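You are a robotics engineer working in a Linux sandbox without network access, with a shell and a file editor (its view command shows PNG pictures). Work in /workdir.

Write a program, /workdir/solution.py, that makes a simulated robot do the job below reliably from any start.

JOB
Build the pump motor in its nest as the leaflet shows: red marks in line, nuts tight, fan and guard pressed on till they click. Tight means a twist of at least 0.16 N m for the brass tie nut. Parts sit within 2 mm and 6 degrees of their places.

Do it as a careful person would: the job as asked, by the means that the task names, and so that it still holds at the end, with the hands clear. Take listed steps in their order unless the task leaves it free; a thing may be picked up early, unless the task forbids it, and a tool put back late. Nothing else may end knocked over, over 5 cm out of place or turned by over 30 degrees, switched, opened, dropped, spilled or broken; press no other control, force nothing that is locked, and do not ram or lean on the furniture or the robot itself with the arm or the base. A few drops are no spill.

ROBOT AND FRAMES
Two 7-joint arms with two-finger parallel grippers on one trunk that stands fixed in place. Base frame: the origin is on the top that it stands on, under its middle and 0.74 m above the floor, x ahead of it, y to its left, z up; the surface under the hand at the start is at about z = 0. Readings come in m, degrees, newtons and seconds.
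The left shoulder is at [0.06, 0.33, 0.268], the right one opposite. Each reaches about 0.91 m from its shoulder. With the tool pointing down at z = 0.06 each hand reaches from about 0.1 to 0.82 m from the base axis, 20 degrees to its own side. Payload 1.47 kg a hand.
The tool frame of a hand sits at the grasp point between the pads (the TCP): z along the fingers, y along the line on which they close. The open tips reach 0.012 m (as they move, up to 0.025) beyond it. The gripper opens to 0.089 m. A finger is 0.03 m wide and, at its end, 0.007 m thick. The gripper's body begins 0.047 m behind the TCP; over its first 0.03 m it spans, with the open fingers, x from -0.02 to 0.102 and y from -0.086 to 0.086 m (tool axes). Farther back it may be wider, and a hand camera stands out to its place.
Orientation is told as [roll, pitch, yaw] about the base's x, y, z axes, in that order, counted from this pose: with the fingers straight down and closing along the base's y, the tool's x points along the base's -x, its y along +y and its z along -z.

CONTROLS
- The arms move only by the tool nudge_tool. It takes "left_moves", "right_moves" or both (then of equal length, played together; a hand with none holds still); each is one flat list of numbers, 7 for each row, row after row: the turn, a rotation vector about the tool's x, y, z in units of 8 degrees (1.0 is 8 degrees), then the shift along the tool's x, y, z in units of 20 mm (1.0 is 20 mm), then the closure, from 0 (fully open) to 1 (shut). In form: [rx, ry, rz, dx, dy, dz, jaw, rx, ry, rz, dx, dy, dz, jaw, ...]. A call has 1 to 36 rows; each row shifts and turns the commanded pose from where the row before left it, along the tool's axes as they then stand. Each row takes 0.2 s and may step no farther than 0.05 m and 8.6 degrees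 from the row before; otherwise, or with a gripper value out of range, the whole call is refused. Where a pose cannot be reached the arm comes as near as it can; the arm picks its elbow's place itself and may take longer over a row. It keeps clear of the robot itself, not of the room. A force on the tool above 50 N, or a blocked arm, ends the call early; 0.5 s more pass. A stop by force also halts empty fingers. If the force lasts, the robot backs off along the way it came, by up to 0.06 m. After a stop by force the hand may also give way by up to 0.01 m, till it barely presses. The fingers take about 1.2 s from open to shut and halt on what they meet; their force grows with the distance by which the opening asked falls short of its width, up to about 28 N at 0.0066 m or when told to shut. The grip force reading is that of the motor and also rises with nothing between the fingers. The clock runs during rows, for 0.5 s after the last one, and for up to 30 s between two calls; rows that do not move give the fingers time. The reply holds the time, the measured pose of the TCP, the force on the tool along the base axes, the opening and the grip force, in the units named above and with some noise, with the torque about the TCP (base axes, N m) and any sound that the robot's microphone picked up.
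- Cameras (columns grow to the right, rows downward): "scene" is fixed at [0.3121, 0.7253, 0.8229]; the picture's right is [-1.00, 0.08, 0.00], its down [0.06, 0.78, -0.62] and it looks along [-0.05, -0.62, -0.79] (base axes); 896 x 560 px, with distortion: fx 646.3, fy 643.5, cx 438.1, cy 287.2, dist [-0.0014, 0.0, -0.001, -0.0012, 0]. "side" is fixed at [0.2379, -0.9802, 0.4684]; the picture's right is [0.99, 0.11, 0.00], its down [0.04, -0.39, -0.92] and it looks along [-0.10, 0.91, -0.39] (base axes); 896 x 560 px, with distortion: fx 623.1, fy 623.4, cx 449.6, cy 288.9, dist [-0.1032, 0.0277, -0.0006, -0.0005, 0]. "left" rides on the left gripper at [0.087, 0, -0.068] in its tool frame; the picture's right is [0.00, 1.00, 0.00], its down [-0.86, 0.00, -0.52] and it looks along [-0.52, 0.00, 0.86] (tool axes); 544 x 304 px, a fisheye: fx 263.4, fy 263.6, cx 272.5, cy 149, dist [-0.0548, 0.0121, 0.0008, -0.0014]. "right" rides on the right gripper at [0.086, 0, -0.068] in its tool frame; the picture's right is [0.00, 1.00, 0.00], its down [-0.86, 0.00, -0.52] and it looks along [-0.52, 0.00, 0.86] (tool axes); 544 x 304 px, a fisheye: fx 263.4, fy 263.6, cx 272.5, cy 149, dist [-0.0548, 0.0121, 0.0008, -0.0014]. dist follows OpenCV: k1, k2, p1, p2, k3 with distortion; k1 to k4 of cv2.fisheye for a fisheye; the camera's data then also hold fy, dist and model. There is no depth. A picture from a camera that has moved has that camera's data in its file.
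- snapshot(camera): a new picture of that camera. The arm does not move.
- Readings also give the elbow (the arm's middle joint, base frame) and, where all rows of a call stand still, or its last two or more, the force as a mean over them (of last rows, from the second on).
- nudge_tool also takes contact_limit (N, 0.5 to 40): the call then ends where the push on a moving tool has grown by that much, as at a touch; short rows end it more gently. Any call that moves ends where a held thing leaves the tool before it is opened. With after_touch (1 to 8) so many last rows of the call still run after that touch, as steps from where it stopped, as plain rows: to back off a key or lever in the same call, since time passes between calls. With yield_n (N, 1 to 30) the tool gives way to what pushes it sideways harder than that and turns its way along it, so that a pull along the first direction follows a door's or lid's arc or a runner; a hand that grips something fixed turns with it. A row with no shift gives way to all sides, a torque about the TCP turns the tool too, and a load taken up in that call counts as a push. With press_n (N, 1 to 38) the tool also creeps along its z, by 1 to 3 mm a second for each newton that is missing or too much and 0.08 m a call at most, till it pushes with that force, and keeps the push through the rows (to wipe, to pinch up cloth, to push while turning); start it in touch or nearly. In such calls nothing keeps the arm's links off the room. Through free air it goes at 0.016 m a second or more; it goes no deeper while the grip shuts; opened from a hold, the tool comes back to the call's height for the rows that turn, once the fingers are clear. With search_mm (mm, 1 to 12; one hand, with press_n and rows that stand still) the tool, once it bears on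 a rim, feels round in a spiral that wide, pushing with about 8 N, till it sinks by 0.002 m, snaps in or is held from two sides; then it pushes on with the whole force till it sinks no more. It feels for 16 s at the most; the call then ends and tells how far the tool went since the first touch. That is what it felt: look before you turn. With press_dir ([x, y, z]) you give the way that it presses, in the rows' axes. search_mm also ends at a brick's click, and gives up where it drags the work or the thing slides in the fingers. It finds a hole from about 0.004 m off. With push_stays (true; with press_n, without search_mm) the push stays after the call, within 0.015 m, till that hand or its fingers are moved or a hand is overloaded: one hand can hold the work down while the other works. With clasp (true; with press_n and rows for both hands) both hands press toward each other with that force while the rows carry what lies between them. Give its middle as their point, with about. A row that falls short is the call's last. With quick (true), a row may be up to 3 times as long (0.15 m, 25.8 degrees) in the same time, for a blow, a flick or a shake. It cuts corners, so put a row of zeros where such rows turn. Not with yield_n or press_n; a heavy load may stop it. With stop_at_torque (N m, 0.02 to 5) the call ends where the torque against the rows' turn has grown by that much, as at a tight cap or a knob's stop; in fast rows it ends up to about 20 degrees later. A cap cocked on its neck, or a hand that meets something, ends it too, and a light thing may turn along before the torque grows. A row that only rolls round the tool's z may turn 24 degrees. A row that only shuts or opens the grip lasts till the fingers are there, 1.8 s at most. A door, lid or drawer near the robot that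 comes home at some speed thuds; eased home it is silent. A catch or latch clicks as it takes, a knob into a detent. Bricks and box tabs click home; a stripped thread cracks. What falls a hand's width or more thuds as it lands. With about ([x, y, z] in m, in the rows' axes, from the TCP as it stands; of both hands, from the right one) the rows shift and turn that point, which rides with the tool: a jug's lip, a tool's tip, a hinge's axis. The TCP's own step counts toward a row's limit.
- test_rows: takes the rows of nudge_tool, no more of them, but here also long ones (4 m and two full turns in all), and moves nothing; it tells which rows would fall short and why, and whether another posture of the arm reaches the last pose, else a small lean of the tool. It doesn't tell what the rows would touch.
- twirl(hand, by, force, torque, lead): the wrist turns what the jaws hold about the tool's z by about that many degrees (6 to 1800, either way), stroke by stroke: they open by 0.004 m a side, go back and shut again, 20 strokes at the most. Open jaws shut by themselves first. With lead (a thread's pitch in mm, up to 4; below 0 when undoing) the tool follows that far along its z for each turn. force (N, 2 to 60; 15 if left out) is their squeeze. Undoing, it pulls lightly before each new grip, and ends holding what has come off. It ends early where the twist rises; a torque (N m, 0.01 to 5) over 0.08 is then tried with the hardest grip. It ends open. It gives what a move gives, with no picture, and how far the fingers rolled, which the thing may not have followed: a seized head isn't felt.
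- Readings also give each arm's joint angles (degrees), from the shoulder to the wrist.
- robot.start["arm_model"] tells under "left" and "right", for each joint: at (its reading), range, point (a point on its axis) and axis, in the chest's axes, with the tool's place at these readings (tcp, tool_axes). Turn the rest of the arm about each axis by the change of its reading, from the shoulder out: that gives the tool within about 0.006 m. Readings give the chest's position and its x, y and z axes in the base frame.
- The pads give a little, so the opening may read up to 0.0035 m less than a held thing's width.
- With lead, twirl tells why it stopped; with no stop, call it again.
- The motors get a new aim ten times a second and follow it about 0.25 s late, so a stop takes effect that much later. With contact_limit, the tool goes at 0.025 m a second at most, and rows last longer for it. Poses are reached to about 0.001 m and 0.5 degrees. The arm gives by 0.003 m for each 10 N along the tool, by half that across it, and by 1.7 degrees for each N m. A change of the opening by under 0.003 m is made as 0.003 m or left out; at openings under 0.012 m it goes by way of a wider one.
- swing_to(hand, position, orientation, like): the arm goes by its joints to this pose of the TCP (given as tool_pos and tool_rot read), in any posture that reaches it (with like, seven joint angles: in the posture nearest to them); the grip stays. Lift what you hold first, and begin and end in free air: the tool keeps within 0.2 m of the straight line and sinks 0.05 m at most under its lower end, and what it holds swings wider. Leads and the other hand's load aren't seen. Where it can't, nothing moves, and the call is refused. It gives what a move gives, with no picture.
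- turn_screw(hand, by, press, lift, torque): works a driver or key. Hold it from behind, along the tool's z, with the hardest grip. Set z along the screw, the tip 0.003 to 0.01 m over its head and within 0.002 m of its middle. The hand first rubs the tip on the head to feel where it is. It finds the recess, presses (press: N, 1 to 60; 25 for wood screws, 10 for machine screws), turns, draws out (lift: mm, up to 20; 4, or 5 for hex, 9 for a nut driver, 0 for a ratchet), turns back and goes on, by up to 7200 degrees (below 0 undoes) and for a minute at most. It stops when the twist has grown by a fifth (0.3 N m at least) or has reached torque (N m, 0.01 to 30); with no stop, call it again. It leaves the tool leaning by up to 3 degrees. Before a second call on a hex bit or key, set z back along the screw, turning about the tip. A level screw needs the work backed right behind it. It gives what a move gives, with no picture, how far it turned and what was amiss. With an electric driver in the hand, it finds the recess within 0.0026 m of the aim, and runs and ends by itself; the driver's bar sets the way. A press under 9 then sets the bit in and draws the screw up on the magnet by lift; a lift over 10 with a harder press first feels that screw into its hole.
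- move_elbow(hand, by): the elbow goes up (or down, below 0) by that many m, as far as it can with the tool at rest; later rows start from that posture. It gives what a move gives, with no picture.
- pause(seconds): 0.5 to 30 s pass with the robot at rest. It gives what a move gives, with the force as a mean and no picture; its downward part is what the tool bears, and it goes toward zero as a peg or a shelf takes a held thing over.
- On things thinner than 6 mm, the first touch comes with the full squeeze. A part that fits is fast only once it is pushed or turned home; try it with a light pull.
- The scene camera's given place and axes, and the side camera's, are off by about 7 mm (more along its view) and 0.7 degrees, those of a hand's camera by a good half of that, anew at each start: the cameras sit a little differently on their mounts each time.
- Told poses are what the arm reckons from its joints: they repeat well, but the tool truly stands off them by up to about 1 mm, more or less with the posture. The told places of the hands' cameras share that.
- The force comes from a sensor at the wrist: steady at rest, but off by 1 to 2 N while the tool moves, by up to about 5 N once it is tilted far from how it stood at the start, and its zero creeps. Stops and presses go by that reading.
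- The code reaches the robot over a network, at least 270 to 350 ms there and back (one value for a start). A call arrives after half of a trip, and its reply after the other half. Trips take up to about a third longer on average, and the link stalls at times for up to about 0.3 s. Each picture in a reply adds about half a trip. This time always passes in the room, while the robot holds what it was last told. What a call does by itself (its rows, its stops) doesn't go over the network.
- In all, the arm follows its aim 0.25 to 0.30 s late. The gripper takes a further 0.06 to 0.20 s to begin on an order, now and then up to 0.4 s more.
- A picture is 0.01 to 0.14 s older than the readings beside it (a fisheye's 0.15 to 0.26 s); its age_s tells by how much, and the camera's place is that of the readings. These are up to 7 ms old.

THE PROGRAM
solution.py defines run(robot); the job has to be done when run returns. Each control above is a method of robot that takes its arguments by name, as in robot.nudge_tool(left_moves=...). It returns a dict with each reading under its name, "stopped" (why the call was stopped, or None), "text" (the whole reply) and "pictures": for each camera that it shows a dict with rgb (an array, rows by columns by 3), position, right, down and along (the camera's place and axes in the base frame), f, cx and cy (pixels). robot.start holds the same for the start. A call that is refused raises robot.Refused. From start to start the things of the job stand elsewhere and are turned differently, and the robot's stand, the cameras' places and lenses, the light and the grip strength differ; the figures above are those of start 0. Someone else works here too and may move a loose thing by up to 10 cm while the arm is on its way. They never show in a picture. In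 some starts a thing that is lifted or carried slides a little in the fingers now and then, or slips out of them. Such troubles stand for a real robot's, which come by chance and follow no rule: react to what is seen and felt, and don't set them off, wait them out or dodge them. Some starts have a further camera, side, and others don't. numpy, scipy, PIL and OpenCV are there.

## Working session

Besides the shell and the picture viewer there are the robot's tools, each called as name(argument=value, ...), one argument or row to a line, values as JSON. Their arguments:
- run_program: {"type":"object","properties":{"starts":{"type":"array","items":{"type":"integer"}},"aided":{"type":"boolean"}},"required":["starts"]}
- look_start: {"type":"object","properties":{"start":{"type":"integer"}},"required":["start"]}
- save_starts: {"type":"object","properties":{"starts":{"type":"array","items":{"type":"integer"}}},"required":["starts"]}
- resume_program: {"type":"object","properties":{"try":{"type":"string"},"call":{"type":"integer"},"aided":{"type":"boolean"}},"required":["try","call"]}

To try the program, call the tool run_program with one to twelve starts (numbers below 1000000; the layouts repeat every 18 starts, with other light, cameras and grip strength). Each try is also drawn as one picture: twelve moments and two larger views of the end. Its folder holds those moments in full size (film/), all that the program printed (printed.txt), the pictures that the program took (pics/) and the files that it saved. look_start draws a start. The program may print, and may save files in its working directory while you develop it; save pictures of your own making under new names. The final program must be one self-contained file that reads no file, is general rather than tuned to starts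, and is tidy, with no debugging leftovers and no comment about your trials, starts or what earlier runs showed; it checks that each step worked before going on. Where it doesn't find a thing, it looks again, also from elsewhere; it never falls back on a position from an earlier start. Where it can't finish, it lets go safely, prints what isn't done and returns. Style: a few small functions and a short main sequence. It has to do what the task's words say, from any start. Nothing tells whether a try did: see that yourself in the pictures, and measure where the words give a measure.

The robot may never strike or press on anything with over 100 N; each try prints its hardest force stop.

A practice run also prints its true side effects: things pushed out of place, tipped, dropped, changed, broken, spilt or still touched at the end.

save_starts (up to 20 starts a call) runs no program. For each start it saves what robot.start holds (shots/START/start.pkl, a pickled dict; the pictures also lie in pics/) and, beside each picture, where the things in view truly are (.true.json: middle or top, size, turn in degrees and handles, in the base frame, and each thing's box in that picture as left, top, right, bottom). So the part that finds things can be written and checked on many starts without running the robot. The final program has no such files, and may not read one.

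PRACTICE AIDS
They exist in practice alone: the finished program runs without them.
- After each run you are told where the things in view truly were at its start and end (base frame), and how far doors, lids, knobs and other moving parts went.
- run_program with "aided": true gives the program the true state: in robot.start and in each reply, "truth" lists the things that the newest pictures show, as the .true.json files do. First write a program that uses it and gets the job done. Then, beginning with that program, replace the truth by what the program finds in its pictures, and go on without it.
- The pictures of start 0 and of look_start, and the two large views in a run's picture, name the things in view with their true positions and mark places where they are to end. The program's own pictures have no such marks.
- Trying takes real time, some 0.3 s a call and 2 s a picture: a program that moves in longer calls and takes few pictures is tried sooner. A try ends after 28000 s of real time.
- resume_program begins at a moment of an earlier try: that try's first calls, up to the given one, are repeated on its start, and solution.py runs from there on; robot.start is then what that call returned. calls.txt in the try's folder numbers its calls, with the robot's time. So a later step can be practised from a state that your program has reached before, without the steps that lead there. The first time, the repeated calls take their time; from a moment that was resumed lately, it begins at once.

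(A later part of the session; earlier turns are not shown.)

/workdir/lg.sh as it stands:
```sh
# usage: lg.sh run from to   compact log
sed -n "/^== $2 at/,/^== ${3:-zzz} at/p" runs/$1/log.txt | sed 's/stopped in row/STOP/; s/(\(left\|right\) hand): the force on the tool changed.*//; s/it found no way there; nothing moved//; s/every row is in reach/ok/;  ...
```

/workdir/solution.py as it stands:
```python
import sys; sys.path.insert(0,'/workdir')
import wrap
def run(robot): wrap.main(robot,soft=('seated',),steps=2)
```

resume_program(
  try="024_start140",
  call=290,
  aided=true,
)

```text
start 140: the program ran to its end; ended at 818 s after 121 calls; force stops 0; side effects: none; picture: runs/026_start140/film.png
truly, at the start (base frame, m): end shield middle [0.002, 0.45, 0.039], turned -175.0 degrees; black-sealed bearing middle [0.351, 0.201, 0.004], turned -95.0 degrees; black-sealed bearing middle [0.054, 0.251, 0.004], turned 15.0 degrees; small stator middle [0.2, 0.384, 0.023], turned 96.0 degrees; small rotor middle [0.202, 0.051, 0.053], turned 65.0 degrees; brass spacer middle [0.332, 0.519, 0.008], turned -68.0 degrees; flanged crankcase middle [0.075, -0.124, 0.023], turned 82.0 degrees; weighted eccentric middle [0.212, -0.092, 0.008], turned -25.0 degrees; red-sealed bearing middle [0.282, -0.005, 0.004], turned 56.0 degrees; piston rod middle [0.337, -0.281, 0.01], turned -142.0 degrees; blue collar middle [0.159, -0.011, 0.005], turned 136.0 degrees; brass tie nut middle [0.126, 0.097, 0.007], turned -100.0 degrees; brass tie nut middle [0.046, 0.179, 0.007], turned -132.0 degrees; white fan middle [0.234, 0.289, 0.007], turned 86.0 degrees; four-legged guard middle [0.195, 0.555, 0.033], turned -120.0 degrees; pump motor leaflet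 middle [0.506, 0.171, 0.133], turned -87.0 degrees
truly, at the end (base frame, m): end shield middle [0.205, 0.19, 0.049], turned 90.0 degrees; black-sealed bearing middle [0.351, 0.201, 0.004], turned -95.0 degrees; black-sealed bearing middle [0.205, 0.19, 0.025], turned 138.0 degrees; small stator middle [0.2, 0.384, 0.023], turned 96.0 degrees; small rotor middle [0.202, 0.051, 0.053], turned 65.0 degrees; brass spacer middle [0.332, 0.519, 0.008], turned -68.0 degrees; flanged crankcase middle [0.075, -0.124, 0.023], turned 82.0 degrees; weighted eccentric middle [0.212, -0.092, 0.008], turned -25.0 degrees; red-sealed bearing middle [0.282, -0.005, 0.004], turned 56.0 degrees; piston rod middle [0.337, -0.281, 0.01], turned -142.0 degrees; blue collar middle [0.159, -0.011, 0.005], turned 136.0 degrees; brass tie nut middle [0.126, 0.097, 0.007], turned -100.0 degrees; brass tie nut middle [0.34, -0.05, 0.007], turned 48.0 degrees; white fan middle [0.234, 0.289, 0.007], turned 86.0 degrees; four-legged guard middle [0.195, 0.555, 0.033], turned -120.0 degrees; electric cross screwdriver middle [0.211, -0.91, 0.159], turned -90.0 degrees
Trying again: no hand could grip the black-sealed bearing where it was.
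built
```

```bash
cd /workdir; grep -v "^==" runs/026_start140/log.txt | sed 's/stopped in row/STOP/; s/(\(left\|right\) hand): the force on the tool changed.*//' | cut -c1-230 | sed -n '38,130p' | grep -v "snap\|every row"
```

```text
324 655.3 swing r  p[445.8 -509.2 268.7] r[-0.1 0.0 155.2] F[0.1 0.5 -0.5] g36.9 q[-26 -10 1 121 0 69 0] 
325 658.5 swing r  p[24.4 -748.6 380.6] r[0.2 0.0 85.1] F[0.1 0.6 -0.6] g36.9 q[-90 -10 -4 103 -1 87 1] 
327 661.8 swing l  p[334.6 527.6 288.6] r[6.8 -13.1 -177.2] F[-0.2 -0.4 0.0] g0.0 q[-32 -15 -3 120 -2 89 -30] 
328 664.1 swing l  p[280.6 237.7 213.7] r[25.4 -15.0 88.5] F[-0.2 -1.2 -3.1] g0.0 q[25 -19 0 138 -2 90 -62] 
329 667.1 swing l  p[86.6 205.2 158.5] r[43.9 0.0 0.1] F[-0.1 -2.1 -6.0] g0.0 q[84 -23 1 154 -3 92 -94] 
331 672.2 nudge l contact=10 p[86.2 204.9 66.4] r[43.9 0.0 0.1] F[0.4 -2.6 -6.2] g0.0  
332 675.3 nudge l contact=10 p[86.3 240.4 24.5] r[44.1 0.0 -0.4] F[0.2 -2.0 -6.3] g0.0  
333 679.3 nudge l contact=10 p[10.9 239.3 25.8] r[44.1 -0.1 0.0] F[0.1 -1.9 -6.3] g0.0  
PRINT Trying again: no hand could grip the black-sealed bearing where it was.
334 681.4 nudge l  p[86.9 240.7 24.5] r[44.1 0.1 0.3] F[-0.1 -2.2 -6.5] g0.0  
335 683.1 nudge l  p[85.9 205.4 66.9] r[44.1 0.0 0.2] F[0.1 -2.0 -6.2] g0.0  
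336 685.3 nudge l  p[87.0 204.9 158.0] r[44.0 0.0 0.2] F[0.1 -1.7 -5.8] g0.0  
337 691.0 swing l  p[364.5 124.4 349.5] r[-0.2 -0.1 -74.7] F[0.4 -0.1 0.3] g0.0 q[30 -21 3 118 2 83 138] 
338 697.5 swing l  p[112.1 201.8 152.2] r[-0.1 20.0 0.1] F[-0.1 -0.5 -1.0] g0.0 q[45 -62 -2 173 13 84 -138] 
339 698.5 nudge l  p[112.1 201.7 152.3] r[-0.1 20.1 0.1] F[-0.1 -0.47 -1.08] g0.0  
INSPECT black [0.053 0.252] 1.42 black [-18.2 249.1 0.0] y0 t0 ERR -2.2,-1.9,0.0
LOCATED black [-18.2 249.1 0.0] y0 t0 ERR -2.2,-1.9,0.0
341 702.2 nudge l  p[112.1 201.7 152.2] r[-0.1 20.0 0.1] F[-0.11 -0.43 -1.07] g41.7  
342 test left hand would fall short: row 11, 12 (row 11: the arm would meet the robot's body; short by 0.05 m and 0.0 degrees; another posture of the arm reaches the last pose)
345 706.5 swing l  p[187.5 48.7 269.1] r[0.0 -0.3 89.7] F[0.3 0.1 -0.1] g41.7 q[64 -33 1 140 1 73 -25] 
346 708.4 swing l  p[52.9 161.3 361.7] r[-0.3 0.0 23.1] F[0.4 0.0 -0.1] g41.7 q[91 -60 1 138 0 102 -66] 
347 710.8 swing l  p[-44.3 223.8 163.1] r[-0.3 -20.1 60.1] F[0.6 -0.1 -2.2] g41.7 q[126 -48 3 164 5 83 7] 
349 713.6 nudge l contact=10 p[-16.6 251.2 163.3] r[0.3 -19.9 59.9] F[0.6 -0.6 -1.8] g41.7  
OVER black left rank 1 lean -20 heading -120 crowd 0.03
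350 714.7 nudge l  p[-16.8 251.1 163.3] r[0.3 -20.0 59.9] F[0.65 -0.49 -1.84] g41.7  
CONFIRM 1.75 black [-15.5 250.3 0.1] y-0 t0 ERR 0.5,-0.7,0.1
352 720.6 nudge l contact=10 p[-16.3 252.4 61.7] r[0.4 -20.0 59.9] F[0.8 -0.4 -1.8] g41.7 q[150 -51 -33 181 -22 68 25] 
353 721.6 nudge l  p[-16.2 252.3 61.6] r[0.3 -20.0 59.9] F[0.78 -0.4 -1.77] g41.7 q[150 -51 -32 181 -22 68 25] 
CONFIRM 1.52 black [-16.0 250.5 0.5] y-0 t0 ERR -0.0,-0.5,0.5
355 724.2 nudge l contact=5 p[-14.1 253.7 40.7] r[-0.1 -19.9 60.1] F[0.8 -0.3 -1.8] g41.7 q[163 -54 -56 181 -42 68 37] 
356 725.9 nudge l contact=5 p[-14.3 253.7 30.3] r[-0.1 -19.9 60.0] F[0.4 -0.3 -1.9] g41.7 q[165 -50 -60 181 -45 65 38] 
357 727.6 nudge l  p[-14.3 253.7 30.4] r[-0.2 -19.8 60.0] F[0.67 -0.42 -1.56] g25.2 q[165 -50 -60 181 -45 65 38] 
358 728.8 nudge l  p[-14.4 253.7 48.1] r[-0.1 -19.8 60.1] F[0.9 -0.6 -2.1] g25.2 q[163 -57 -55 181 -42 72 38] left hand out of reach, approached as far as the arm can: row 2 (row 2: the arm would meet the robot's body; short by 0.
359 729.9 nudge l  p[-14.4 254.0 47.9] r[-0.1 -19.8 60.0] F[0.9 -0.7 -2.1] g25.2 q[163 -57 -56 181 -42 72 38] left hand out of reach, approached as far as the arm can: row 1 (row 1: the arm would meet the robot's body; short by 0.
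360 732.5 nudge l  p[-42.1 225.2 163.0] r[-0.1 -19.8 60.0] F[0.7 -0.4 -2.1] g25.2 q[156 -53 -25 164 -12 85 27] 
TAKEN left black [-43.8 222.2 133.0] y0 t0 ERR 0.2,0.2,0.0
361 test left hand would fall short: row 3, 4, 5, 6, 7, 8 (row 3: the arm would meet the robot's body; short by 0.039 m and 7.0 degrees; another posture of the arm reaches the last pose)
362 test left hand would fall short: row 3, 4, 5, 6, 7, 8 (row 3: the arm would meet the robot's body; short by 0.039 m and 7.0 degrees; another posture of the arm reaches the last pose)
363 735.6 swing l  p[-182.9 140.0 269.0] r[-0.1 0.2 13.2] F[0.6 0.0 -0.2] g25.2 q[138 -34 3 141 2 73 -26] 
364 737.6 swing l  p[-34.4 190.8 361.4] r[-0.1 0.0 -8.5] F[0.8 -0.4 -0.1] g25.2 q[122 -60 1 138 1 102 -66] 
365 740.1 swing l  p[86.4 149.5 408.5] r[-0.3 0.1 106.4] F[0.6 0.0 -0.2] g25.2 q[79 -53 2 127 1 106 6] 
366 742.2 swing l  p[318.0 72.2 162.3] r[-0.1 -19.7 134.9] F[0.3 -0.8 -2.5] g25.2 q[46 0 -1 126 0 73 0] 
368 743.5 nudge l  p[318.2 72.0 162.7] r[0.0 -19.8 134.9] F[0.4 -0.98 -2.35] g25.2  
370 749.1 nudge l contact=10 p[317.9 72.6 62.5] r[0.0 -19.8 134.9] F[0.2 -0.5 -2.5] g25.2  
371 750.8 nudge l contact=10 p[316.6 72.5 44.5] r[0.0 -19.8 134.9] F[0.2 -0.8 -2.2] g25.2  
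372 755.9 nudge l contact=3 p[317.1 71.6 30.1] r[0.0 -19.8 134.9] F[0.4 -1.0 -1.9] g25.2  STOP 22 
373 757.4 nudge l  p[317.1 71.6 30.1] r[0.0 -19.7 134.9] F[0.34 -0.78 -2.17] g41.1  
374 758.8 nudge l  p[318.3 73.2 62.4] r[0.0 -19.7 134.9] F[0.4 -0.6 -2.5] g41.1  
375 761.1 nudge l  p[318.7 71.7 163.4] r[0.0 -19.6 134.9] F[0.4 -0.8 -2.3] g41.1  
377 763.0 swing l  p[319.9 69.7 161.1] r[0.0 0.0 134.8] F[0.8 -0.2 -0.4] g41.1 q[44 -14 1 144 0 51 0] 
OVER black left rank 0 lean 0 heading -45 crowd 0.0
379 764.4 nudge l  p[320.0 69.6 161.2] r[0.0 -0.1 134.8] F[0.64 -0.13 -0.39] g41.1  
CONFIRM 1.71 black [319.4 69.0 0.0] y75 t0 ERR -0.6,0.0,0.0
381 769.8 nudge l contact=10 p[320.4 69.5 63.0] r[0.0 -0.1 135.3] F[0.7 -0.1 -0.2] g41.1  
382 770.9 nudge l  p[320.5 69.4 63.2] r[0.0 0.0 135.3] F[0.92 -0.11 -0.15] g41.1  
CONFIRM 1.69 black [319.2 68.9 0.2] y75 t0 ERR -0.8,-0.1,0.2
384 773.6 nudge l contact=5 p[318.7 68.9 37.7] r[0.0 -0.1 134.8] F[0.6 -0.4 -0.3] g41.1  
385 775.3 nudge l contact=5 p[319.9 69.1 28.0] r[0.0 -0.1 135.3] F[0.8 -0.2 -0.1] g41.1  
386 777.2 nudge l  p[319.8 69.1 28.1] r[0.0 -0.1 135.3] F[0.83 -0.17 -0.07] g25.2  
387 778.7 nudge l  p[318.5 69.2 63.2] r[0.0 -0.1 135.3] F[0.5 0.1 -0.3] g25.2  
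388 780.9 nudge l  p[319.1 68.7 161.7] r[0.0 -0.1 135.3] F[0.7 0.1 -0.3] g25.2  
TAKEN left black [318.9 68.9 133.8] y75 t0 ERR -0.1,-0.1,-0.2
390 783.4 swing l  p[183.9 156.6 159.1] r[-0.1 -0.2 -178.2] F[0.6 -0.4 -0.6] g25.2 q[53 -54 2 169 2 64 55] 
392 786.2 nudge l contact=10 p[160.9 188.5 158.9] r[0.0 -0.2 -177.7] F[0.8 0.0 -0.2] g25.2  
393 787.2 nudge l  p[161.0 188.3 159.1] r[0.0 -0.1 -177.7] F[0.71 -0.15 -0.19] g25.2  
395 790.3 nudge l contact=10 p[205.3 190.9 158.8] r[0.1 0.2 -178.2] F[0.5 -0.1 -0.5] g25.2  
396 792.2 nudge l contact=10 p[205.9 190.6 137.1] r[0.3 -0.4 -178.2] F[0.9 -0.1 -0.4] g25.2  
397 793.3 nudge l  p[205.9 190.5 137.2] r[0.3 -0.3 -178.2] F[0.79 0.0 -0.37] g25.2  
MOTOR 0.63 [-1.   0.4] -0.0
MOTOR 0.40 [-0.7 -0.7] -0.1
HOME [204.8 190.4  48.9]
399 798.3 nudge l contact=4 p[205.0 190.4 60.2] r[-0.2 -0.1 -178.2] F[0.65 -0.19 -0.56] g25.2  
400 799.9 nudge l contact=4 p[205.1 190.3 57.8] r[-0.1 -0.1 -178.2] F[0.86 -0.2 -0.28] g25.2 q[56 -40 -20 181 -20 40 58] 
401 802.3 nudge l contact=4 p[204.7 190.3 52.9] r[-0.2 -0.1 -178.2] F[0.6 -0.4 -0.5] g25.2 q[60 -40 -26 181 -27 39 62] STOP 8 
402 803.6 nudge l  p[204.7 190.3 52.9] r[-0.2 -0.1 -178.2] F[0.83 -0.07 -0.48] g31.2 q[60 -40 -26 181 -27 39 62] 
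```

```bash
cd /workdir && cp /tmp/sol_wrap.py solution.py && cat solution.py && sed -i 's/^VERIFY=.*/VERIFY=()/' wrap.py && OMP_NUM_THREADS=1 python off.py 2>&1 | cut -c1-250 | grep -c -v TROUBLE; python smoke.py 5 1000 stub | tail -1; du -sh runs; df -h /workdir | tail -1
```

```text
import sys; sys.path.insert(0,'/workdir')
import wrap
def run(robot): wrap.main(robot,soft=('seated',))
18
built
5.1G	runs
/dev/vda        252G  7.5G   74G  10% /
```

run_program(
  starts=[145,149,150,158,153,161,148,151,152,157,144,146],
  aided=true,
)

```text
start 145: the program ran to its end; ended at 1574 s after 745 calls; force stops 0; side effects: none; picture: runs/027_start145/film.png
truly, at the start (base frame, m): end shield middle [0.136, -0.109, 0.039], turned 138.0 degrees; black-sealed bearing middle [0.39, -0.119, 0.004], turned -132.0 degrees; black-sealed bearing middle [0.273, -0.042, 0.004], turned -135.0 degrees; small stator middle [0.232, 0.218, 0.023], turned -81.0 degrees; small rotor middle [0.09, -0.22, 0.053], turned -150.0 degrees; brass spacer middle [0.096, 0.184, 0.008], turned 104.0 degrees; flanged crankcase middle [0.24, -0.274, 0.023], turned -82.0 degrees; weighted eccentric middle [0.232, -0.509, 0.008], turned -56.0 degrees; red-sealed bearing middle [0.105, -0.566, 0.004], turned 89.0 degrees; piston rod middle [0.355, -0.32, 0.01], turned -93.0 degrees; blue collar middle [0.421, -0.437, 0.005], turned -86.0 degrees; brass tie nut middle [0.426, -0.675, 0.007], turned -150.0 degrees; brass tie nut middle [0.366, -0.181, 0.007], turned -158.0 degrees; white fan middle [0.369, 0.277, 0.007], turned 91.0 degrees; four-legged guard middle [0.469, 0.138, 0.033], turned 179.0 degrees; pump motor leaflet middle [0.582, -0.221, 0.133], turned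 -89.0 degrees
truly, at the end (base frame, m): end shield middle [0.255, -0.161, 0.049], turned 89.0 degrees; black-sealed bearing middle [0.255, -0.161, 0.076], turned -121.0 degrees; black-sealed bearing middle [0.255, -0.161, 0.025], turned 160.0 degrees; small stator middle [0.255, -0.161, 0.041], turned -157.0 degrees; flanged crankcase middle [0.255, -0.151, 0.074], turned -91.0 degrees; weighted eccentric middle [0.255, -0.165, 0.088], turned -90.0 degrees; red-sealed bearing middle [0.255, -0.158, 0.092], turned -137.0 degrees; piston rod middle [0.256, -0.138, 0.092], turned -92.0 degrees; blue collar middle [0.255, -0.161, 0.101], turned -31.0 degrees; brass tie nut middle [0.299, -0.162, 0.085], turned -157.0 degrees; brass tie nut middle [0.211, -0.16, 0.085], turned -83.0 degrees; white fan middle [0.255, -0.161, 0.113], turned 44.0 degrees; four-legged guard middle [0.255, -0.16, 0.107], turned 178.0 degrees; silver outlet head middle [0.255, 0.74, 0.011], turned -90.0 degrees
built

start 149: the program ran to its end; ended at 2766 s after 1345 calls; force stops 0; side effects: none; picture: runs/027_start149/film.png
truly, at the start (base frame, m): end shield middle [0.29, 0.414, 0.039], turned -111.0 degrees; black-sealed bearing middle [0.453, 0.487, 0.004], turned -10.0 degrees; black-sealed bearing middle [0.516, 0.584, 0.004], turned -6.0 degrees; small stator middle [0.649, 0.541, 0.023], turned -151.0 degrees; small rotor middle [0.663, 0.365, 0.053], turned -151.0 degrees; brass spacer middle [0.371, 0.294, 0.008], turned 173.0 degrees; flanged crankcase middle [0.012, 0.151, 0.023], turned -151.0 degrees; weighted eccentric middle [0.133, -0.176, 0.008], turned -106.0 degrees; red-sealed bearing middle [0.221, 0.331, 0.004], turned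 177.0 degrees; piston rod middle [0.261, -0.014, 0.01], turned -160.0 degrees; blue collar middle [0.162, -0.118, 0.005], turned -153.0 degrees; brass tie nut middle [0.039, -0.18, 0.007], turned 146.0 degrees; brass tie nut middle [0.205, 0.151, 0.007], turned -114.0 degrees; white fan middle [0.413, 0.148, 0.007], turned 20.0 degrees; four-legged guard middle [0.569, 0.329, 0.033], turned -69.0 degrees; pump motor leaflet middle [0.542, 0.025, 0.133], turned -132.0 degrees
truly, at the end (base frame, m): end shield middle [0.28, 0.201, 0.049], turned -137.0 degrees; black-sealed bearing middle [0.28, 0.201, 0.076], turned -55.0 degrees; black-sealed bearing middle [0.279, 0.202, 0.025], turned -84.0 degrees; small stator middle [0.28, 0.202, 0.041], turned 131.0 degrees; small rotor middle [0.28, 0.201, 0.07], turned 173.0 degrees; brass spacer middle [0.28, 0.202, 0.064], turned 136.0 degrees; flanged crankcase middle [0.287, 0.208, 0.074], turned -137.0 degrees; weighted eccentric middle [0.278, 0.198, 0.088], turned -136.0 degrees; red-sealed bearing middle [0.282, 0.203, 0.092], turned 145.0 degrees; piston rod middle [0.297, 0.217, 0.092], turned -137.0 degrees; blue collar middle [0.281, 0.201, 0.101], turned -109.0 degrees; brass tie nut middle [0.31, 0.169, 0.085], turned -28.0 degrees; brass tie nut middle [0.25, 0.234, 0.085], turned -94.0 degrees; white fan middle [0.281, 0.201, 0.113], turned 14.0 degrees; four-legged guard middle [0.28, 0.201, 0.107], turned -136.0 degrees; pump motor leaflet middle [0.542, 0.025, 0.133], turned -132.0 degrees
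Trying again: the rotor lies otherwise than it seemed.
Trying again: the rotor lies otherwise than it seemed.
Trying again: the rotor lies otherwise than it seemed.
Trying again: the rotor lies otherwise than it seemed.
Trying again: the rotor is not where it was.
Trying again: the fingers didn't close on the rotor.
Trying again: the fingers didn't close on the rotor.
Trying again: no hand could grip the rotor where it was.
Trying again: the rotor lies otherwise than it seemed.
Trying again: the fingers didn't close on the rotor.
built

start 150: the program ran to its end; ended at 1746 s after 862 calls; force stops 0; side effects: none; picture: runs/027_start150/film.png
truly, at the start (base frame, m): end shield middle [0.386, -0.185, 0.039], turned 148.0 degrees; black-sealed bearing middle [0.193, 0.216, 0.004], turned -19.0 degrees; black-sealed bearing middle [0.137, 0.006, 0.004], turned 131.0 degrees; small stator middle [0.229, 0.062, 0.023], turned -173.0 degrees; small rotor middle [0.288, -0.266, 0.053], turned -180.0 degrees; brass spacer middle [0.301, 0.306, 0.008], turned 55.0 degrees; flanged crankcase middle [0.029, -0.155, 0.023], turned 73.0 degrees; weighted eccentric middle [0.204, -0.44, 0.008], turned -85.0 degrees; red-sealed bearing middle [0.146, -0.223, 0.004], turned -26.0 degrees; piston rod middle [0.301, -0.371, 0.01], turned -7.0 degrees; blue collar middle [0.223, -0.309, 0.005], turned -65.0 degrees; brass tie nut middle [0.234, -0.597, 0.007], turned -121.0 degrees; brass tie nut middle [0.449, -0.296, 0.007], turned -75.0 degrees; white fan middle [0.319, 0.155, 0.007], turned -73.0 degrees; four-legged guard middle [0.443, 0.329, 0.033], turned -122.0 degrees; pump motor leaflet middle [0.595, -0.046, 0.133], turned -82.0 degrees
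truly, at the end (base frame, m): end shield middle [0.255, -0.11, 0.049], turned 88.0 degrees; black-sealed bearing middle [0.256, -0.11, 0.025], turned -98.0 degrees; black-sealed bearing middle [0.256, -0.11, 0.076], turned 124.0 degrees; small stator middle [0.256, -0.11, 0.041], turned 138.0 degrees; small rotor middle [0.256, -0.11, 0.07], turned -155.0 degrees; flanged crankcase middle [0.256, -0.101, 0.073], turned -92.0 degrees; weighted eccentric middle [0.256, -0.114, 0.088], turned -92.0 degrees; red-sealed bearing middle [0.256, -0.107, 0.092], turned -14.0 degrees; piston rod middle [0.257, -0.087, 0.092], turned -92.0 degrees; blue collar middle [0.256, -0.11, 0.101], turned -83.0 degrees; brass tie nut middle [0.299, -0.112, 0.085], turned -110.0 degrees; brass tie nut middle [0.211, -0.109, 0.085], turned -32.0 degrees; white fan middle [0.256, -0.11, 0.113], turned -106.0 degrees; four-legged guard middle [0.256, -0.11, 0.107], turned 178.0 degrees; silver outlet head middle [0.255, 0.79, 0.011], turned -90.0 degrees
built

start 158: the program ran to its end; ended at 1804 s after 854 calls; force stops 0; side effects: none; picture: runs/027_start158/film.png
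truly, at the start (base frame, m): end shield middle [0.002, 0.45, 0.039], turned -175.0 degrees; black-sealed bearing middle [0.351, 0.201, 0.004], turned -95.0 degrees; black-sealed bearing middle [0.054, 0.251, 0.004], turned 15.0 degrees; small stator middle [0.2, 0.384, 0.023], turned 96.0 degrees; small rotor middle [0.202, 0.051, 0.053], turned 65.0 degrees; brass spacer middle [0.332, 0.519, 0.008], turned -68.0 degrees; flanged crankcase middle [0.075, -0.124, 0.023], turned 82.0 degrees; weighted eccentric middle [0.212, -0.092, 0.008], turned -25.0 degrees; red-sealed bearing middle [0.282, -0.005, 0.004], turned 56.0 degrees; piston rod middle [0.337, -0.281, 0.01], turned -142.0 degrees; blue collar middle [0.159, -0.011, 0.005], turned 136.0 degrees; brass tie nut middle [0.126, 0.097, 0.007], turned -100.0 degrees; brass tie nut middle [0.046, 0.179, 0.007], turned -132.0 degrees; white fan middle [0.234, 0.289, 0.007], turned 86.0 degrees; four-legged guard middle [0.195, 0.555, 0.033], turned -120.0 degrees; pump motor leaflet middle [0.506, 0.171, 0.133], turned -87.0 degrees
truly, at the end (base frame, m): end shield middle [0.206, 0.19, 0.049], turned 88.0 degrees; black-sealed bearing middle [0.206, 0.19, 0.076], turned -115.0 degrees; black-sealed bearing middle [0.206, 0.189, 0.025], turned 134.0 degrees; small stator middle [0.206, 0.189, 0.041], turned 80.0 degrees; small rotor middle [0.206, 0.19, 0.07], turned 80.0 degrees; brass spacer middle [0.206, 0.189, 0.064], turned -144.0 degrees; flanged crankcase middle [0.206, 0.199, 0.074], turned -92.0 degrees; weighted eccentric middle [0.206, 0.186, 0.088], turned -93.0 degrees; red-sealed bearing middle [0.206, 0.193, 0.092], turned 67.0 degrees; piston rod middle [0.207, 0.212, 0.092], turned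 -92.0 degrees; blue collar middle [0.206, 0.19, 0.101], turned 163.0 degrees; brass tie nut middle [0.162, 0.191, 0.085], turned -85.0 degrees; brass tie nut middle [0.25, 0.188, 0.085], turned -35.0 degrees; white fan middle [0.206, 0.19, 0.113], turned 57.0 degrees; four-legged guard middle [0.206, 0.19, 0.107], turned 178.0 degrees; electric cross screwdriver middle [0.211, -0.91, 0.159], turned -90.0 degrees
Trying again: no hand could grip the black-sealed bearing where it was.
built

start 153: the program ran to its end; ended at 2181 s after 1117 calls; force stops 0; side effects: none; picture: runs/027_start153/film.png
truly, at the start (base frame, m): end shield middle [0.125, 0.118, 0.039], turned -14.0 degrees; black-sealed bearing middle [0.223, 0.411, 0.004], turned -39.0 degrees; black-sealed bearing middle [0.138, 0.244, 0.004], turned -28.0 degrees; small stator middle [0.37, 0.494, 0.023], turned 75.0 degrees; small rotor middle [0.431, 0.294, 0.053], turned -74.0 degrees; brass spacer middle [0.316, 0.259, 0.008], turned 50.0 degrees; flanged crankcase middle [0.14, -0.036, 0.023], turned -80.0 degrees; weighted eccentric middle [0.243, -0.206, 0.008], turned -29.0 degrees; red-sealed bearing middle [0.367, 0.058, 0.004], turned -167.0 degrees; piston rod middle [0.019, -0.153, 0.01], turned 131.0 degrees; blue collar middle [0.389, -0.426, 0.005], turned -120.0 degrees; brass tie nut middle [0.396, -0.077, 0.007], turned 75.0 degrees; brass tie nut middle [0.345, -0.187, 0.007], turned -44.0 degrees; white fan middle [0.223, 0.259, 0.007], turned 101.0 degrees; four-legged guard middle [0.251, 0.158, 0.033], turned -129.0 degrees; pump motor leaflet middle [0.594, 0.028, 0.133], turned -87.0 degrees
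truly, at the end (base frame, m): end shield middle [0.445, -0.024, 0.039], turned 134.0 degrees; black-sealed bearing middle [0.445, -0.024, 0.015], turned 164.0 degrees; black-sealed bearing middle [0.138, 0.244, 0.004], turned -28.0 degrees; small stator middle [0.446, -0.024, 0.031], turned -91.0 degrees; small rotor middle [0.445, -0.024, 0.06], turned 91.0 degrees; brass spacer middle [0.445, -0.024, 0.054], turned -132.0 degrees; flanged crankcase middle [0.452, -0.03, 0.064], turned 135.0 degrees; weighted eccentric middle [0.243, -0.206, 0.008], turned -29.0 degrees; red-sealed bearing middle [0.367, 0.058, 0.004], turned -167.0 degrees; piston rod middle [0.019, -0.153, 0.01], turned 131.0 degrees; blue collar middle [0.389, -0.426, 0.005], turned -120.0 degrees; brass tie nut middle [0.414, -0.055, 0.076], turned -34.0 degrees; brass tie nut middle [0.477, 0.006, 0.08], turned 5.0 degrees; white fan middle [0.223, 0.259, 0.007], turned 101.0 degrees; four-legged guard middle [0.251, 0.158, 0.033], turned -129.0 degrees; electric cross screwdriver middle [0.261, -1.06, 0.159], turned -90.0 degrees
Trying again: the brass tie nut stuck 3 mm short of its seat.
Trying again: the brass tie nut stuck 4 mm short of its seat.
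Trying again: the right hand was held up on its way down.
Trying again: the right hand was held up on its way down.
Trying again: the right hand was held up on its way down.
Trying again: the brass tie nut slipped out of the fingers.
Trying again: the brass tie nut is not where it was.
Trying again: the brass tie nut is not where it was.
Trying again: the brass tie nut is not where it was.
Trying again: the brass tie nut is not where it was.
STOPPED the brass tie nut can't be found 7

start 161: the program ran to its end; ended at 1827 s after 921 calls; force stops 0; side effects: none; picture: runs/027_start161/film.png
truly, at the start (base frame, m): end shield middle [0.124, 0.022, 0.039], turned 117.0 degrees; black-sealed bearing middle [0.052, 0.19, 0.004], turned 51.0 degrees; black-sealed bearing middle [0.423, 0.047, 0.004], turned -170.0 degrees; small stator middle [0.191, 0.158, 0.023], turned -48.0 degrees; small rotor middle [0.432, -0.09, 0.053], turned -91.0 degrees; brass spacer middle [0.221, 0.09, 0.008], turned -46.0 degrees; flanged crankcase middle [0.123, -0.199, 0.023], turned -11.0 degrees; weighted eccentric middle [0.244, -0.464, 0.008], turned 44.0 degrees; red-sealed bearing middle [0.388, -0.436, 0.004], turned 141.0 degrees; piston rod middle [0.366, -0.34, 0.01], turned -152.0 degrees; blue collar middle [0.394, -0.247, 0.005], turned -2.0 degrees; brass tie nut middle [0.314, -0.169, 0.007], turned 115.0 degrees; brass tie nut middle [0.207, -0.309, 0.007], turned 61.0 degrees; white fan middle [0.372, 0.204, 0.007], turned -129.0 degrees; four-legged guard middle [0.409, 0.34, 0.033], turned 114.0 degrees; pump motor leaflet middle [0.604, -0.073, 0.133], turned -92.0 degrees
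truly, at the end (base frame, m): end shield middle [0.255, -0.061, 0.049], turned 90.0 degrees; black-sealed bearing middle [0.255, -0.061, 0.025], turned 146.0 degrees; black-sealed bearing middle [0.256, -0.061, 0.076], turned -149.0 degrees; small stator middle [0.255, -0.061, 0.041], turned 12.0 degrees; small rotor middle [0.256, -0.061, 0.07], turned -31.0 degrees; brass spacer middle [0.255, -0.061, 0.064], turned -29.0 degrees; flanged crankcase middle [0.256, -0.052, 0.074], turned -89.0 degrees; weighted eccentric middle [0.256, -0.065, 0.088], turned -89.0 degrees; red-sealed bearing middle [0.256, -0.058, 0.092], turned -144.0 degrees; piston rod middle [0.256, -0.039, 0.092], turned -89.0 degrees; blue collar middle [0.256, -0.061, 0.101], turned 43.0 degrees; brass tie nut middle [0.211, -0.061, 0.085], turned -130.0 degrees; brass tie nut middle [0.299, -0.06, 0.085], turned 31.0 degrees; white fan middle [0.256, -0.061, 0.113], turned -172.0 degrees; four-legged guard middle [0.256, -0.061, 0.107], turned 2.0 degrees; silver outlet head middle [0.255, 0.84, 0.011], turned -90.0 degrees
Trying again: the fingers didn't close on the black-sealed bearing.
Trying again: the rotor slipped out of the fingers.
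built

start 148: the program ran to its end; ended at 2901 s after 1094 calls; force stops 0; side effects: none; picture: runs/027_start148/film.png
truly, at the start (base frame, m): end shield middle [0.341, 0.565, 0.039], turned -8.0 degrees; black-sealed bearing middle [0.24, 0.511, 0.004], turned 180.0 degrees; black-sealed bearing middle [0.293, 0.157, 0.004], turned -78.0 degrees; small stator middle [0.235, 0.314, 0.023], turned -102.0 degrees; small rotor middle [0.308, 0.34, 0.053], turned -55.0 degrees; brass spacer middle [0.033, 0.429, 0.008], turned -3.0 degrees; flanged crankcase middle [0.051, -0.126, 0.023], turned 153.0 degrees; weighted eccentric middle [0.189, 0.026, 0.015], turned -120.0 degrees; red-sealed bearing middle [0.317, -0.029, 0.004], turned -120.0 degrees; piston rod middle [0.265, -0.302, 0.011], turned 10.0 degrees; blue collar middle [0.182, -0.329, 0.005], turned 11.0 degrees; brass tie nut middle [0.203, 0.218, 0.007], turned -10.0 degrees; brass tie nut middle [0.092, 0.077, 0.007], turned -152.0 degrees; white fan middle [0.325, 0.452, 0.007], turned 69.0 degrees; four-legged guard middle [0.012, 0.179, 0.033], turned -53.0 degrees; pump motor leaflet middle [0.539, 0.096, 0.133], turned -74.0 degrees
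truly, at the end (base frame, m): end shield middle [0.312, 0.603, 0.039], turned 7.0 degrees; black-sealed bearing middle [0.24, 0.511, 0.004], turned 180.0 degrees; black-sealed bearing middle [0.293, 0.157, 0.004], turned -78.0 degrees; small stator middle [0.235, 0.314, 0.023], turned -102.0 degrees; small rotor middle [0.308, 0.34, 0.053], turned -55.0 degrees; brass spacer middle [0.033, 0.429, 0.008], turned -3.0 degrees; flanged crankcase middle [0.051, -0.126, 0.023], turned 153.0 degrees; weighted eccentric middle [0.189, 0.026, 0.015], turned -120.0 degrees; red-sealed bearing middle [0.317, -0.029, 0.004], turned -120.0 degrees; piston rod middle [0.265, -0.302, 0.011], turned 10.0 degrees; blue collar middle [0.182, -0.329, 0.005], turned 11.0 degrees; brass tie nut middle [0.203, 0.218, 0.007], turned -10.0 degrees; brass tie nut middle [0.092, 0.077, 0.007], turned -152.0 degrees; white fan middle [0.325, 0.452, 0.007], turned 69.0 degrees; four-legged guard middle [0.012, 0.179, 0.033], turned -53.0 degrees; electric cross screwdriver middle [0.211, -1.01, 0.159], turned -90.0 degrees
Trying again: the crankcase is not where it was.
Trying again: no hand could grip the crankcase where it was.
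Trying again: no hand could grip the crankcase where it was.
Trying again: the crankcase is not where it was.

start 151: the program ran to its end; ended at 2900 s after 1084 calls; force stops 0; side effects: none; picture: runs/027_start151/film.png
truly, at the start (base frame, m): end shield middle [0.478, 0.266, 0.039], turned 118.0 degrees; black-sealed bearing middle [0.207, -0.053, 0.004], turned -168.0 degrees; black-sealed bearing middle [0.254, 0.346, 0.004], turned 140.0 degrees; small stator middle [0.246, 0.166, 0.023], turned -140.0 degrees; small rotor middle [0.079, 0.039, 0.053], turned 126.0 degrees; brass spacer middle [0.032, 0.123, 0.008], turned 42.0 degrees; flanged crankcase middle [0.413, -0.295, 0.023], turned 34.0 degrees; weighted eccentric middle [0.289, -0.223, 0.015], turned 155.0 degrees; red-sealed bearing middle [0.394, -0.091, 0.004], turned -44.0 degrees; piston rod middle [0.277, -0.415, 0.01], turned -90.0 degrees; blue collar middle [0.152, -0.297, 0.005], turned 119.0 degrees; brass tie nut middle [0.485, -0.411, 0.007], turned -156.0 degrees; brass tie nut middle [0.157, -0.212, 0.007], turned 17.0 degrees; white fan middle [0.134, -0.089, 0.007], turned 27.0 degrees; four-legged guard middle [0.427, 0.043, 0.033], turned -37.0 degrees; pump motor leaflet middle [0.605, -0.13, 0.133], turned -91.0 degrees
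truly, at the end (base frame, m): end shield middle [0.478, 0.266, 0.039], turned 118.0 degrees; black-sealed bearing middle [0.207, -0.053, 0.004], turned -168.0 degrees; black-sealed bearing middle [0.254, 0.346, 0.004], turned 140.0 degrees; small stator middle [0.246, 0.166, 0.023], turned -140.0 degrees; small rotor middle [0.079, 0.039, 0.053], turned 126.0 degrees; flanged crankcase middle [0.413, -0.295, 0.023], turned 34.0 degrees; weighted eccentric middle [0.289, -0.223, 0.015], turned 155.0 degrees; red-sealed bearing middle [0.394, -0.091, 0.004], turned -44.0 degrees; piston rod middle [0.277, -0.415, 0.01], turned -90.0 degrees; blue collar middle [0.152, -0.297, 0.005], turned 119.0 degrees; brass tie nut middle [0.485, -0.411, 0.007], turned -156.0 degrees; brass tie nut middle [0.157, -0.212, 0.007], turned 17.0 degrees; white fan middle [0.134, -0.089, 0.007], turned 27.0 degrees; four-legged guard middle [0.427, 0.043, 0.033], turned -37.0 degrees; silver outlet head middle [0.255, 0.74, 0.011], turned -90.0 degrees; head gasket middle [0.42, 0.74, 0.019], turned -90.0 degrees
Trying again: the crankcase is not where it was.
Trying again: the fingers didn't close on the crankcase.
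Trying again: the crankcase is not where it was.

start 152: the program ran to its end; ended at 1610 s after 774 calls; force stops 0; side effects: none; picture: runs/027_start152/film.png
truly, at the start (base frame, m): end shield middle [0.092, 0.183, 0.039], turned -161.0 degrees; black-sealed bearing middle [0.167, 0.019, 0.004], turned -26.0 degrees; black-sealed bearing middle [0.361, -0.175, 0.004], turned 166.0 degrees; small stator middle [0.298, 0.105, 0.023], turned -16.0 degrees; small rotor middle [0.365, 0.119, 0.053], turned -180.0 degrees; brass spacer middle [0.286, 0.191, 0.008], turned -171.0 degrees; flanged crankcase middle [0.092, -0.559, 0.023], turned -145.0 degrees; weighted eccentric middle [0.386, -0.408, 0.008], turned -108.0 degrees; red-sealed bearing middle [0.155, -0.068, 0.004], turned -161.0 degrees; piston rod middle [0.224, -0.609, 0.01], turned 99.0 degrees; blue collar middle [0.28, -0.351, 0.005], turned -21.0 degrees; brass tie nut middle [0.154, -0.272, 0.007], turned 87.0 degrees; brass tie nut middle [0.365, -0.219, 0.007], turned -176.0 degrees; white fan middle [0.227, 0.271, 0.007], turned 10.0 degrees; four-legged guard middle [0.369, 0.241, 0.033], turned 155.0 degrees; pump motor leaflet middle [0.585, -0.176, 0.133], turned -100.0 degrees
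truly, at the end (base frame, m): end shield middle [0.255, -0.16, 0.049], turned -92.0 degrees; black-sealed bearing middle [0.255, -0.16, 0.025], turned -106.0 degrees; black-sealed bearing middle [0.255, -0.159, 0.076], turned 178.0 degrees; small stator middle [0.255, -0.16, 0.041], turned -78.0 degrees; small rotor middle [0.255, -0.16, 0.07], turned 138.0 degrees; brass spacer middle [0.255, -0.16, 0.064], turned 149.0 degrees; flanged crankcase middle [0.255, -0.151, 0.074], turned -92.0 degrees; weighted eccentric middle [0.255, -0.163, 0.088], turned -93.0 degrees; red-sealed bearing middle [0.256, -0.157, 0.092], turned -134.0 degrees; piston rod middle [0.256, -0.137, 0.092], turned -91.0 degrees; blue collar middle [0.256, -0.159, 0.101], turned 20.0 degrees; brass tie nut middle [0.299, -0.162, 0.085], turned 4.0 degrees; brass tie nut middle [0.211, -0.159, 0.085], turned -105.0 degrees; white fan middle [0.256, -0.159, 0.113], turned -33.0 degrees; four-legged guard middle [0.255, -0.16, 0.107], turned 88.0 degrees
built

start 157: the program ran to its end; ended at 2749 s after 1262 calls; force stops 0; side effects: mo bigend on the floor; pressed on stack bench with the arm or base; picture: runs/027_start157/film.png
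truly, at the start (base frame, m): end shield middle [0.531, 0.361, 0.039], turned -73.0 degrees; black-sealed bearing middle [0.321, 0.292, 0.004], turned -145.0 degrees; black-sealed bearing middle [0.256, 0.333, 0.004], turned -3.0 degrees; small stator middle [0.701, 0.292, 0.023], turned 75.0 degrees; small rotor middle [0.191, 0.052, 0.053], turned -80.0 degrees; brass spacer middle [0.17, 0.379, 0.008], turned 46.0 degrees; flanged crankcase middle [0.328, 0.053, 0.023], turned 152.0 degrees; weighted eccentric middle [-0.009, 0.121, 0.008], turned 148.0 degrees; red-sealed bearing middle [-0.095, -0.022, 0.004], turned 25.0 degrees; piston rod middle [0.18, 0.151, 0.01], turned -104.0 degrees; blue collar middle [0.143, -0.112, 0.005], turned -91.0 degrees; brass tie nut middle [0.404, 0.153, 0.007], turned 25.0 degrees; brass tie nut middle [0.162, 0.262, 0.007], turned 99.0 degrees; white fan middle [0.418, 0.396, 0.007], turned 136.0 degrees; four-legged guard middle [0.369, 0.51, 0.033], turned -108.0 degrees; pump motor leaflet middle [0.483, -0.056, 0.133], turned -130.0 degrees
truly, at the end (base frame, m): end shield middle [0.279, 0.202, 0.049], turned -137.0 degrees; black-sealed bearing middle [0.28, 0.202, 0.076], turned 162.0 degrees; black-sealed bearing middle [0.279, 0.202, 0.025], turned -52.0 degrees; small stator middle [0.279, 0.202, 0.041], turned 28.0 degrees; small rotor middle [0.28, 0.202, 0.07], turned -53.0 degrees; flanged crankcase middle [0.286, 0.208, 0.074], turned -137.0 degrees; weighted eccentric middle [0.277, 0.199, 0.088], turned -135.0 degrees; red-sealed bearing middle [-2.105, -1.177, -0.724], turned -139.0 degrees; piston rod middle [0.18, 0.151, 0.01], turned -104.0 degrees; blue collar middle [0.143, -0.112, 0.005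], turned -91.0 degrees; brass tie nut middle [0.249, 0.234, 0.085], turned 72.0 degrees; brass tie nut middle [0.309, 0.17, 0.085], turned 102.0 degrees; white fan middle [0.418, 0.396, 0.007], turned 136.0 degrees; four-legged guard middle [0.369, 0.51, 0.033], turned -108.0 degrees; pump motor leaflet middle [0.483, -0.056, 0.133], turned -130.0 degrees
Trying again: the brass tie nut slipped out of the fingers.
Trying again: the red-sealed bearing slipped out of the fingers.
Trying again: the red-sealed bearing slipped out of the fingers.
Trying again: the fingers didn't close on the red-sealed bearing.
Trying again: the red-sealed bearing is not where it was.
Trying again: the fingers didn't close on the red-sealed bearing.
Trying again: the red-sealed bearing is not where it was.
Trying again: the red-sealed bearing lies otherwise than it seemed.
Trying again: the fingers didn't get round the red-sealed bearing.
Trying again: the red-sealed bearing is not where it was.
Trying again: the red-sealed bearing lies otherwise than it seemed.
Trying again: the red-sealed bearing lies otherwise than it seemed.
Trying again: the red-sealed bearing is not where it was.
Trying again: the red-sealed bearing lies otherwise than it seemed.
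Trying again: the red-sealed bearing is not where it was.
STOPPED the red-sealed bearing can't be handled 10

start 144: the program ran to its end; ended at 1776 s after 963 calls; force stops 0; side effects: none; picture: runs/027_start144/film.png
truly, at the start (base frame, m): end shield middle [0.269, 0.192, 0.039], turned -180.0 degrees; black-sealed bearing middle [0.226, 0.32, 0.004], turned -42.0 degrees; black-sealed bearing middle [0.314, 0.334, 0.004], turned 141.0 degrees; small stator middle [0.408, 0.412, 0.023], turned -8.0 degrees; small rotor middle [0.349, 0.119, 0.053], turned 116.0 degrees; brass spacer middle [0.168, 0.384, 0.008], turned -127.0 degrees; flanged crankcase middle [0.106, 0.085, 0.023], turned -82.0 degrees; weighted eccentric middle [0.264, -0.411, 0.008], turned 167.0 degrees; red-sealed bearing middle [0.235, -0.261, 0.004], turned 129.0 degrees; piston rod middle [0.178, -0.459, 0.01], turned -143.0 degrees; blue collar middle [0.327, -0.168, 0.005], turned -54.0 degrees; brass tie nut middle [0.031, -0.24, 0.007], turned -6.0 degrees; brass tie nut middle [0.134, -0.105, 0.007], turned -85.0 degrees; white fan middle [0.38, -0.003, 0.007], turned -35.0 degrees; four-legged guard middle [0.116, 0.196, 0.033], turned 159.0 degrees; pump motor leaflet middle [0.595, 0.134, 0.133], turned -77.0 degrees
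truly, at the end (base frame, m): end shield middle [0.255, 0.04, 0.049], turned -91.0 degrees; black-sealed bearing middle [0.255, 0.039, 0.025], turned 2.0 degrees; black-sealed bearing middle [0.255, 0.04, 0.076], turned 48.0 degrees; small stator middle [0.255, 0.04, 0.041], turned -24.0 degrees; small rotor middle [0.255, 0.04, 0.07], turned 87.0 degrees; brass spacer middle [0.255, 0.04, 0.064], turned 143.0 degrees; flanged crankcase middle [0.255, 0.049, 0.074], turned -92.0 degrees; weighted eccentric middle [0.255, 0.036, 0.088], turned -95.0 degrees; red-sealed bearing middle [0.255, 0.044, 0.092], turned 173.0 degrees; piston rod middle [0.256, 0.064, 0.092], turned -91.0 degrees; blue collar middle [0.255, 0.04, 0.101], turned -28.0 degrees; brass tie nut middle [0.299, 0.039, 0.085], turned 93.0 degrees; brass tie nut middle [0.211, 0.041, 0.085], turned -18.0 degrees; white fan middle [0.255, 0.04, 0.113], turned -17.0 degrees; four-legged guard middle [0.255, 0.04, 0.107], turned -179.0 degrees; electric cross screwdriver middle [0.261, -1.06, 0.159], turned -90.0 degrees
Trying again: the fingers didn't get round the black-sealed bearing.
Trying again: the fingers didn't get round the brass tie nut.
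Trying again: the black-sealed bearing is not where it was.
built

start 146: the program ran to its end; ended at 1648 s after 805 calls; force stops 0; side effects: none; picture: runs/027_start146/film.png
truly, at the start (base frame, m): end shield middle [0.219, 0.424, 0.039], turned -44.0 degrees; black-sealed bearing middle [0.156, 0.274, 0.004], turned -114.0 degrees; black-sealed bearing middle [0.493, 0.315, 0.004], turned 54.0 degrees; small stator middle [0.366, 0.289, 0.023], turned -164.0 degrees; small rotor middle [0.448, 0.21, 0.057], turned -178.0 degrees; brass spacer middle [0.505, 0.516, 0.008], turned -146.0 degrees; flanged crankcase middle [0.199, 0.172, 0.023], turned -132.0 degrees; weighted eccentric middle [0.358, 0.056, 0.008], turned 92.0 degrees; red-sealed bearing middle [0.258, 0.074, 0.004], turned -129.0 degrees; piston rod middle [0.17, -0.053, 0.01], turned -81.0 degrees; blue collar middle [0.062, 0.086, 0.005], turned -173.0 degrees; brass tie nut middle [0.413, 0.116, 0.007], turned -59.0 degrees; brass tie nut middle [0.208, 0.009, 0.007], turned -165.0 degrees; white fan middle [0.712, 0.522, 0.007], turned -96.0 degrees; four-legged guard middle [0.382, 0.452, 0.033], turned 28.0 degrees; pump motor leaflet middle [0.543, 0.011, 0.133], turned -131.0 degrees
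truly, at the end (base frame, m): end shield middle [0.28, 0.202, 0.049], turned -137.0 degrees; black-sealed bearing middle [0.279, 0.202, 0.025], turned -10.0 degrees; black-sealed bearing middle [0.28, 0.202, 0.076], turned 16.0 degrees; small stator middle [0.28, 0.202, 0.041], turned 164.0 degrees; small rotor middle [0.28, 0.202, 0.07], turned 166.0 degrees; brass spacer middle [0.28, 0.201, 0.064], turned 154.0 degrees; flanged crankcase middle [0.287, 0.208, 0.074], turned -137.0 degrees; weighted eccentric middle [0.278, 0.199, 0.088], turned -138.0 degrees; red-sealed bearing middle [0.283, 0.203, 0.092], turned -118.0 degrees; piston rod middle [0.298, 0.217, 0.092], turned -136.0 degrees; blue collar middle [0.281, 0.201, 0.101], turned -129.0 degrees; brass tie nut middle [0.249, 0.234, 0.085], turned -22.0 degrees; brass tie nut middle [0.31, 0.17, 0.085], turned 130.0 degrees; white fan middle [0.281, 0.201, 0.113], turned -139.0 degrees; four-legged guard middle [0.28, 0.202, 0.107], turned -46.0 degrees; pump motor leaflet middle [0.543, 0.011, 0.133], turned -131.0 degrees
Trying again: the fingers didn't get round the black-sealed bearing.
built
```

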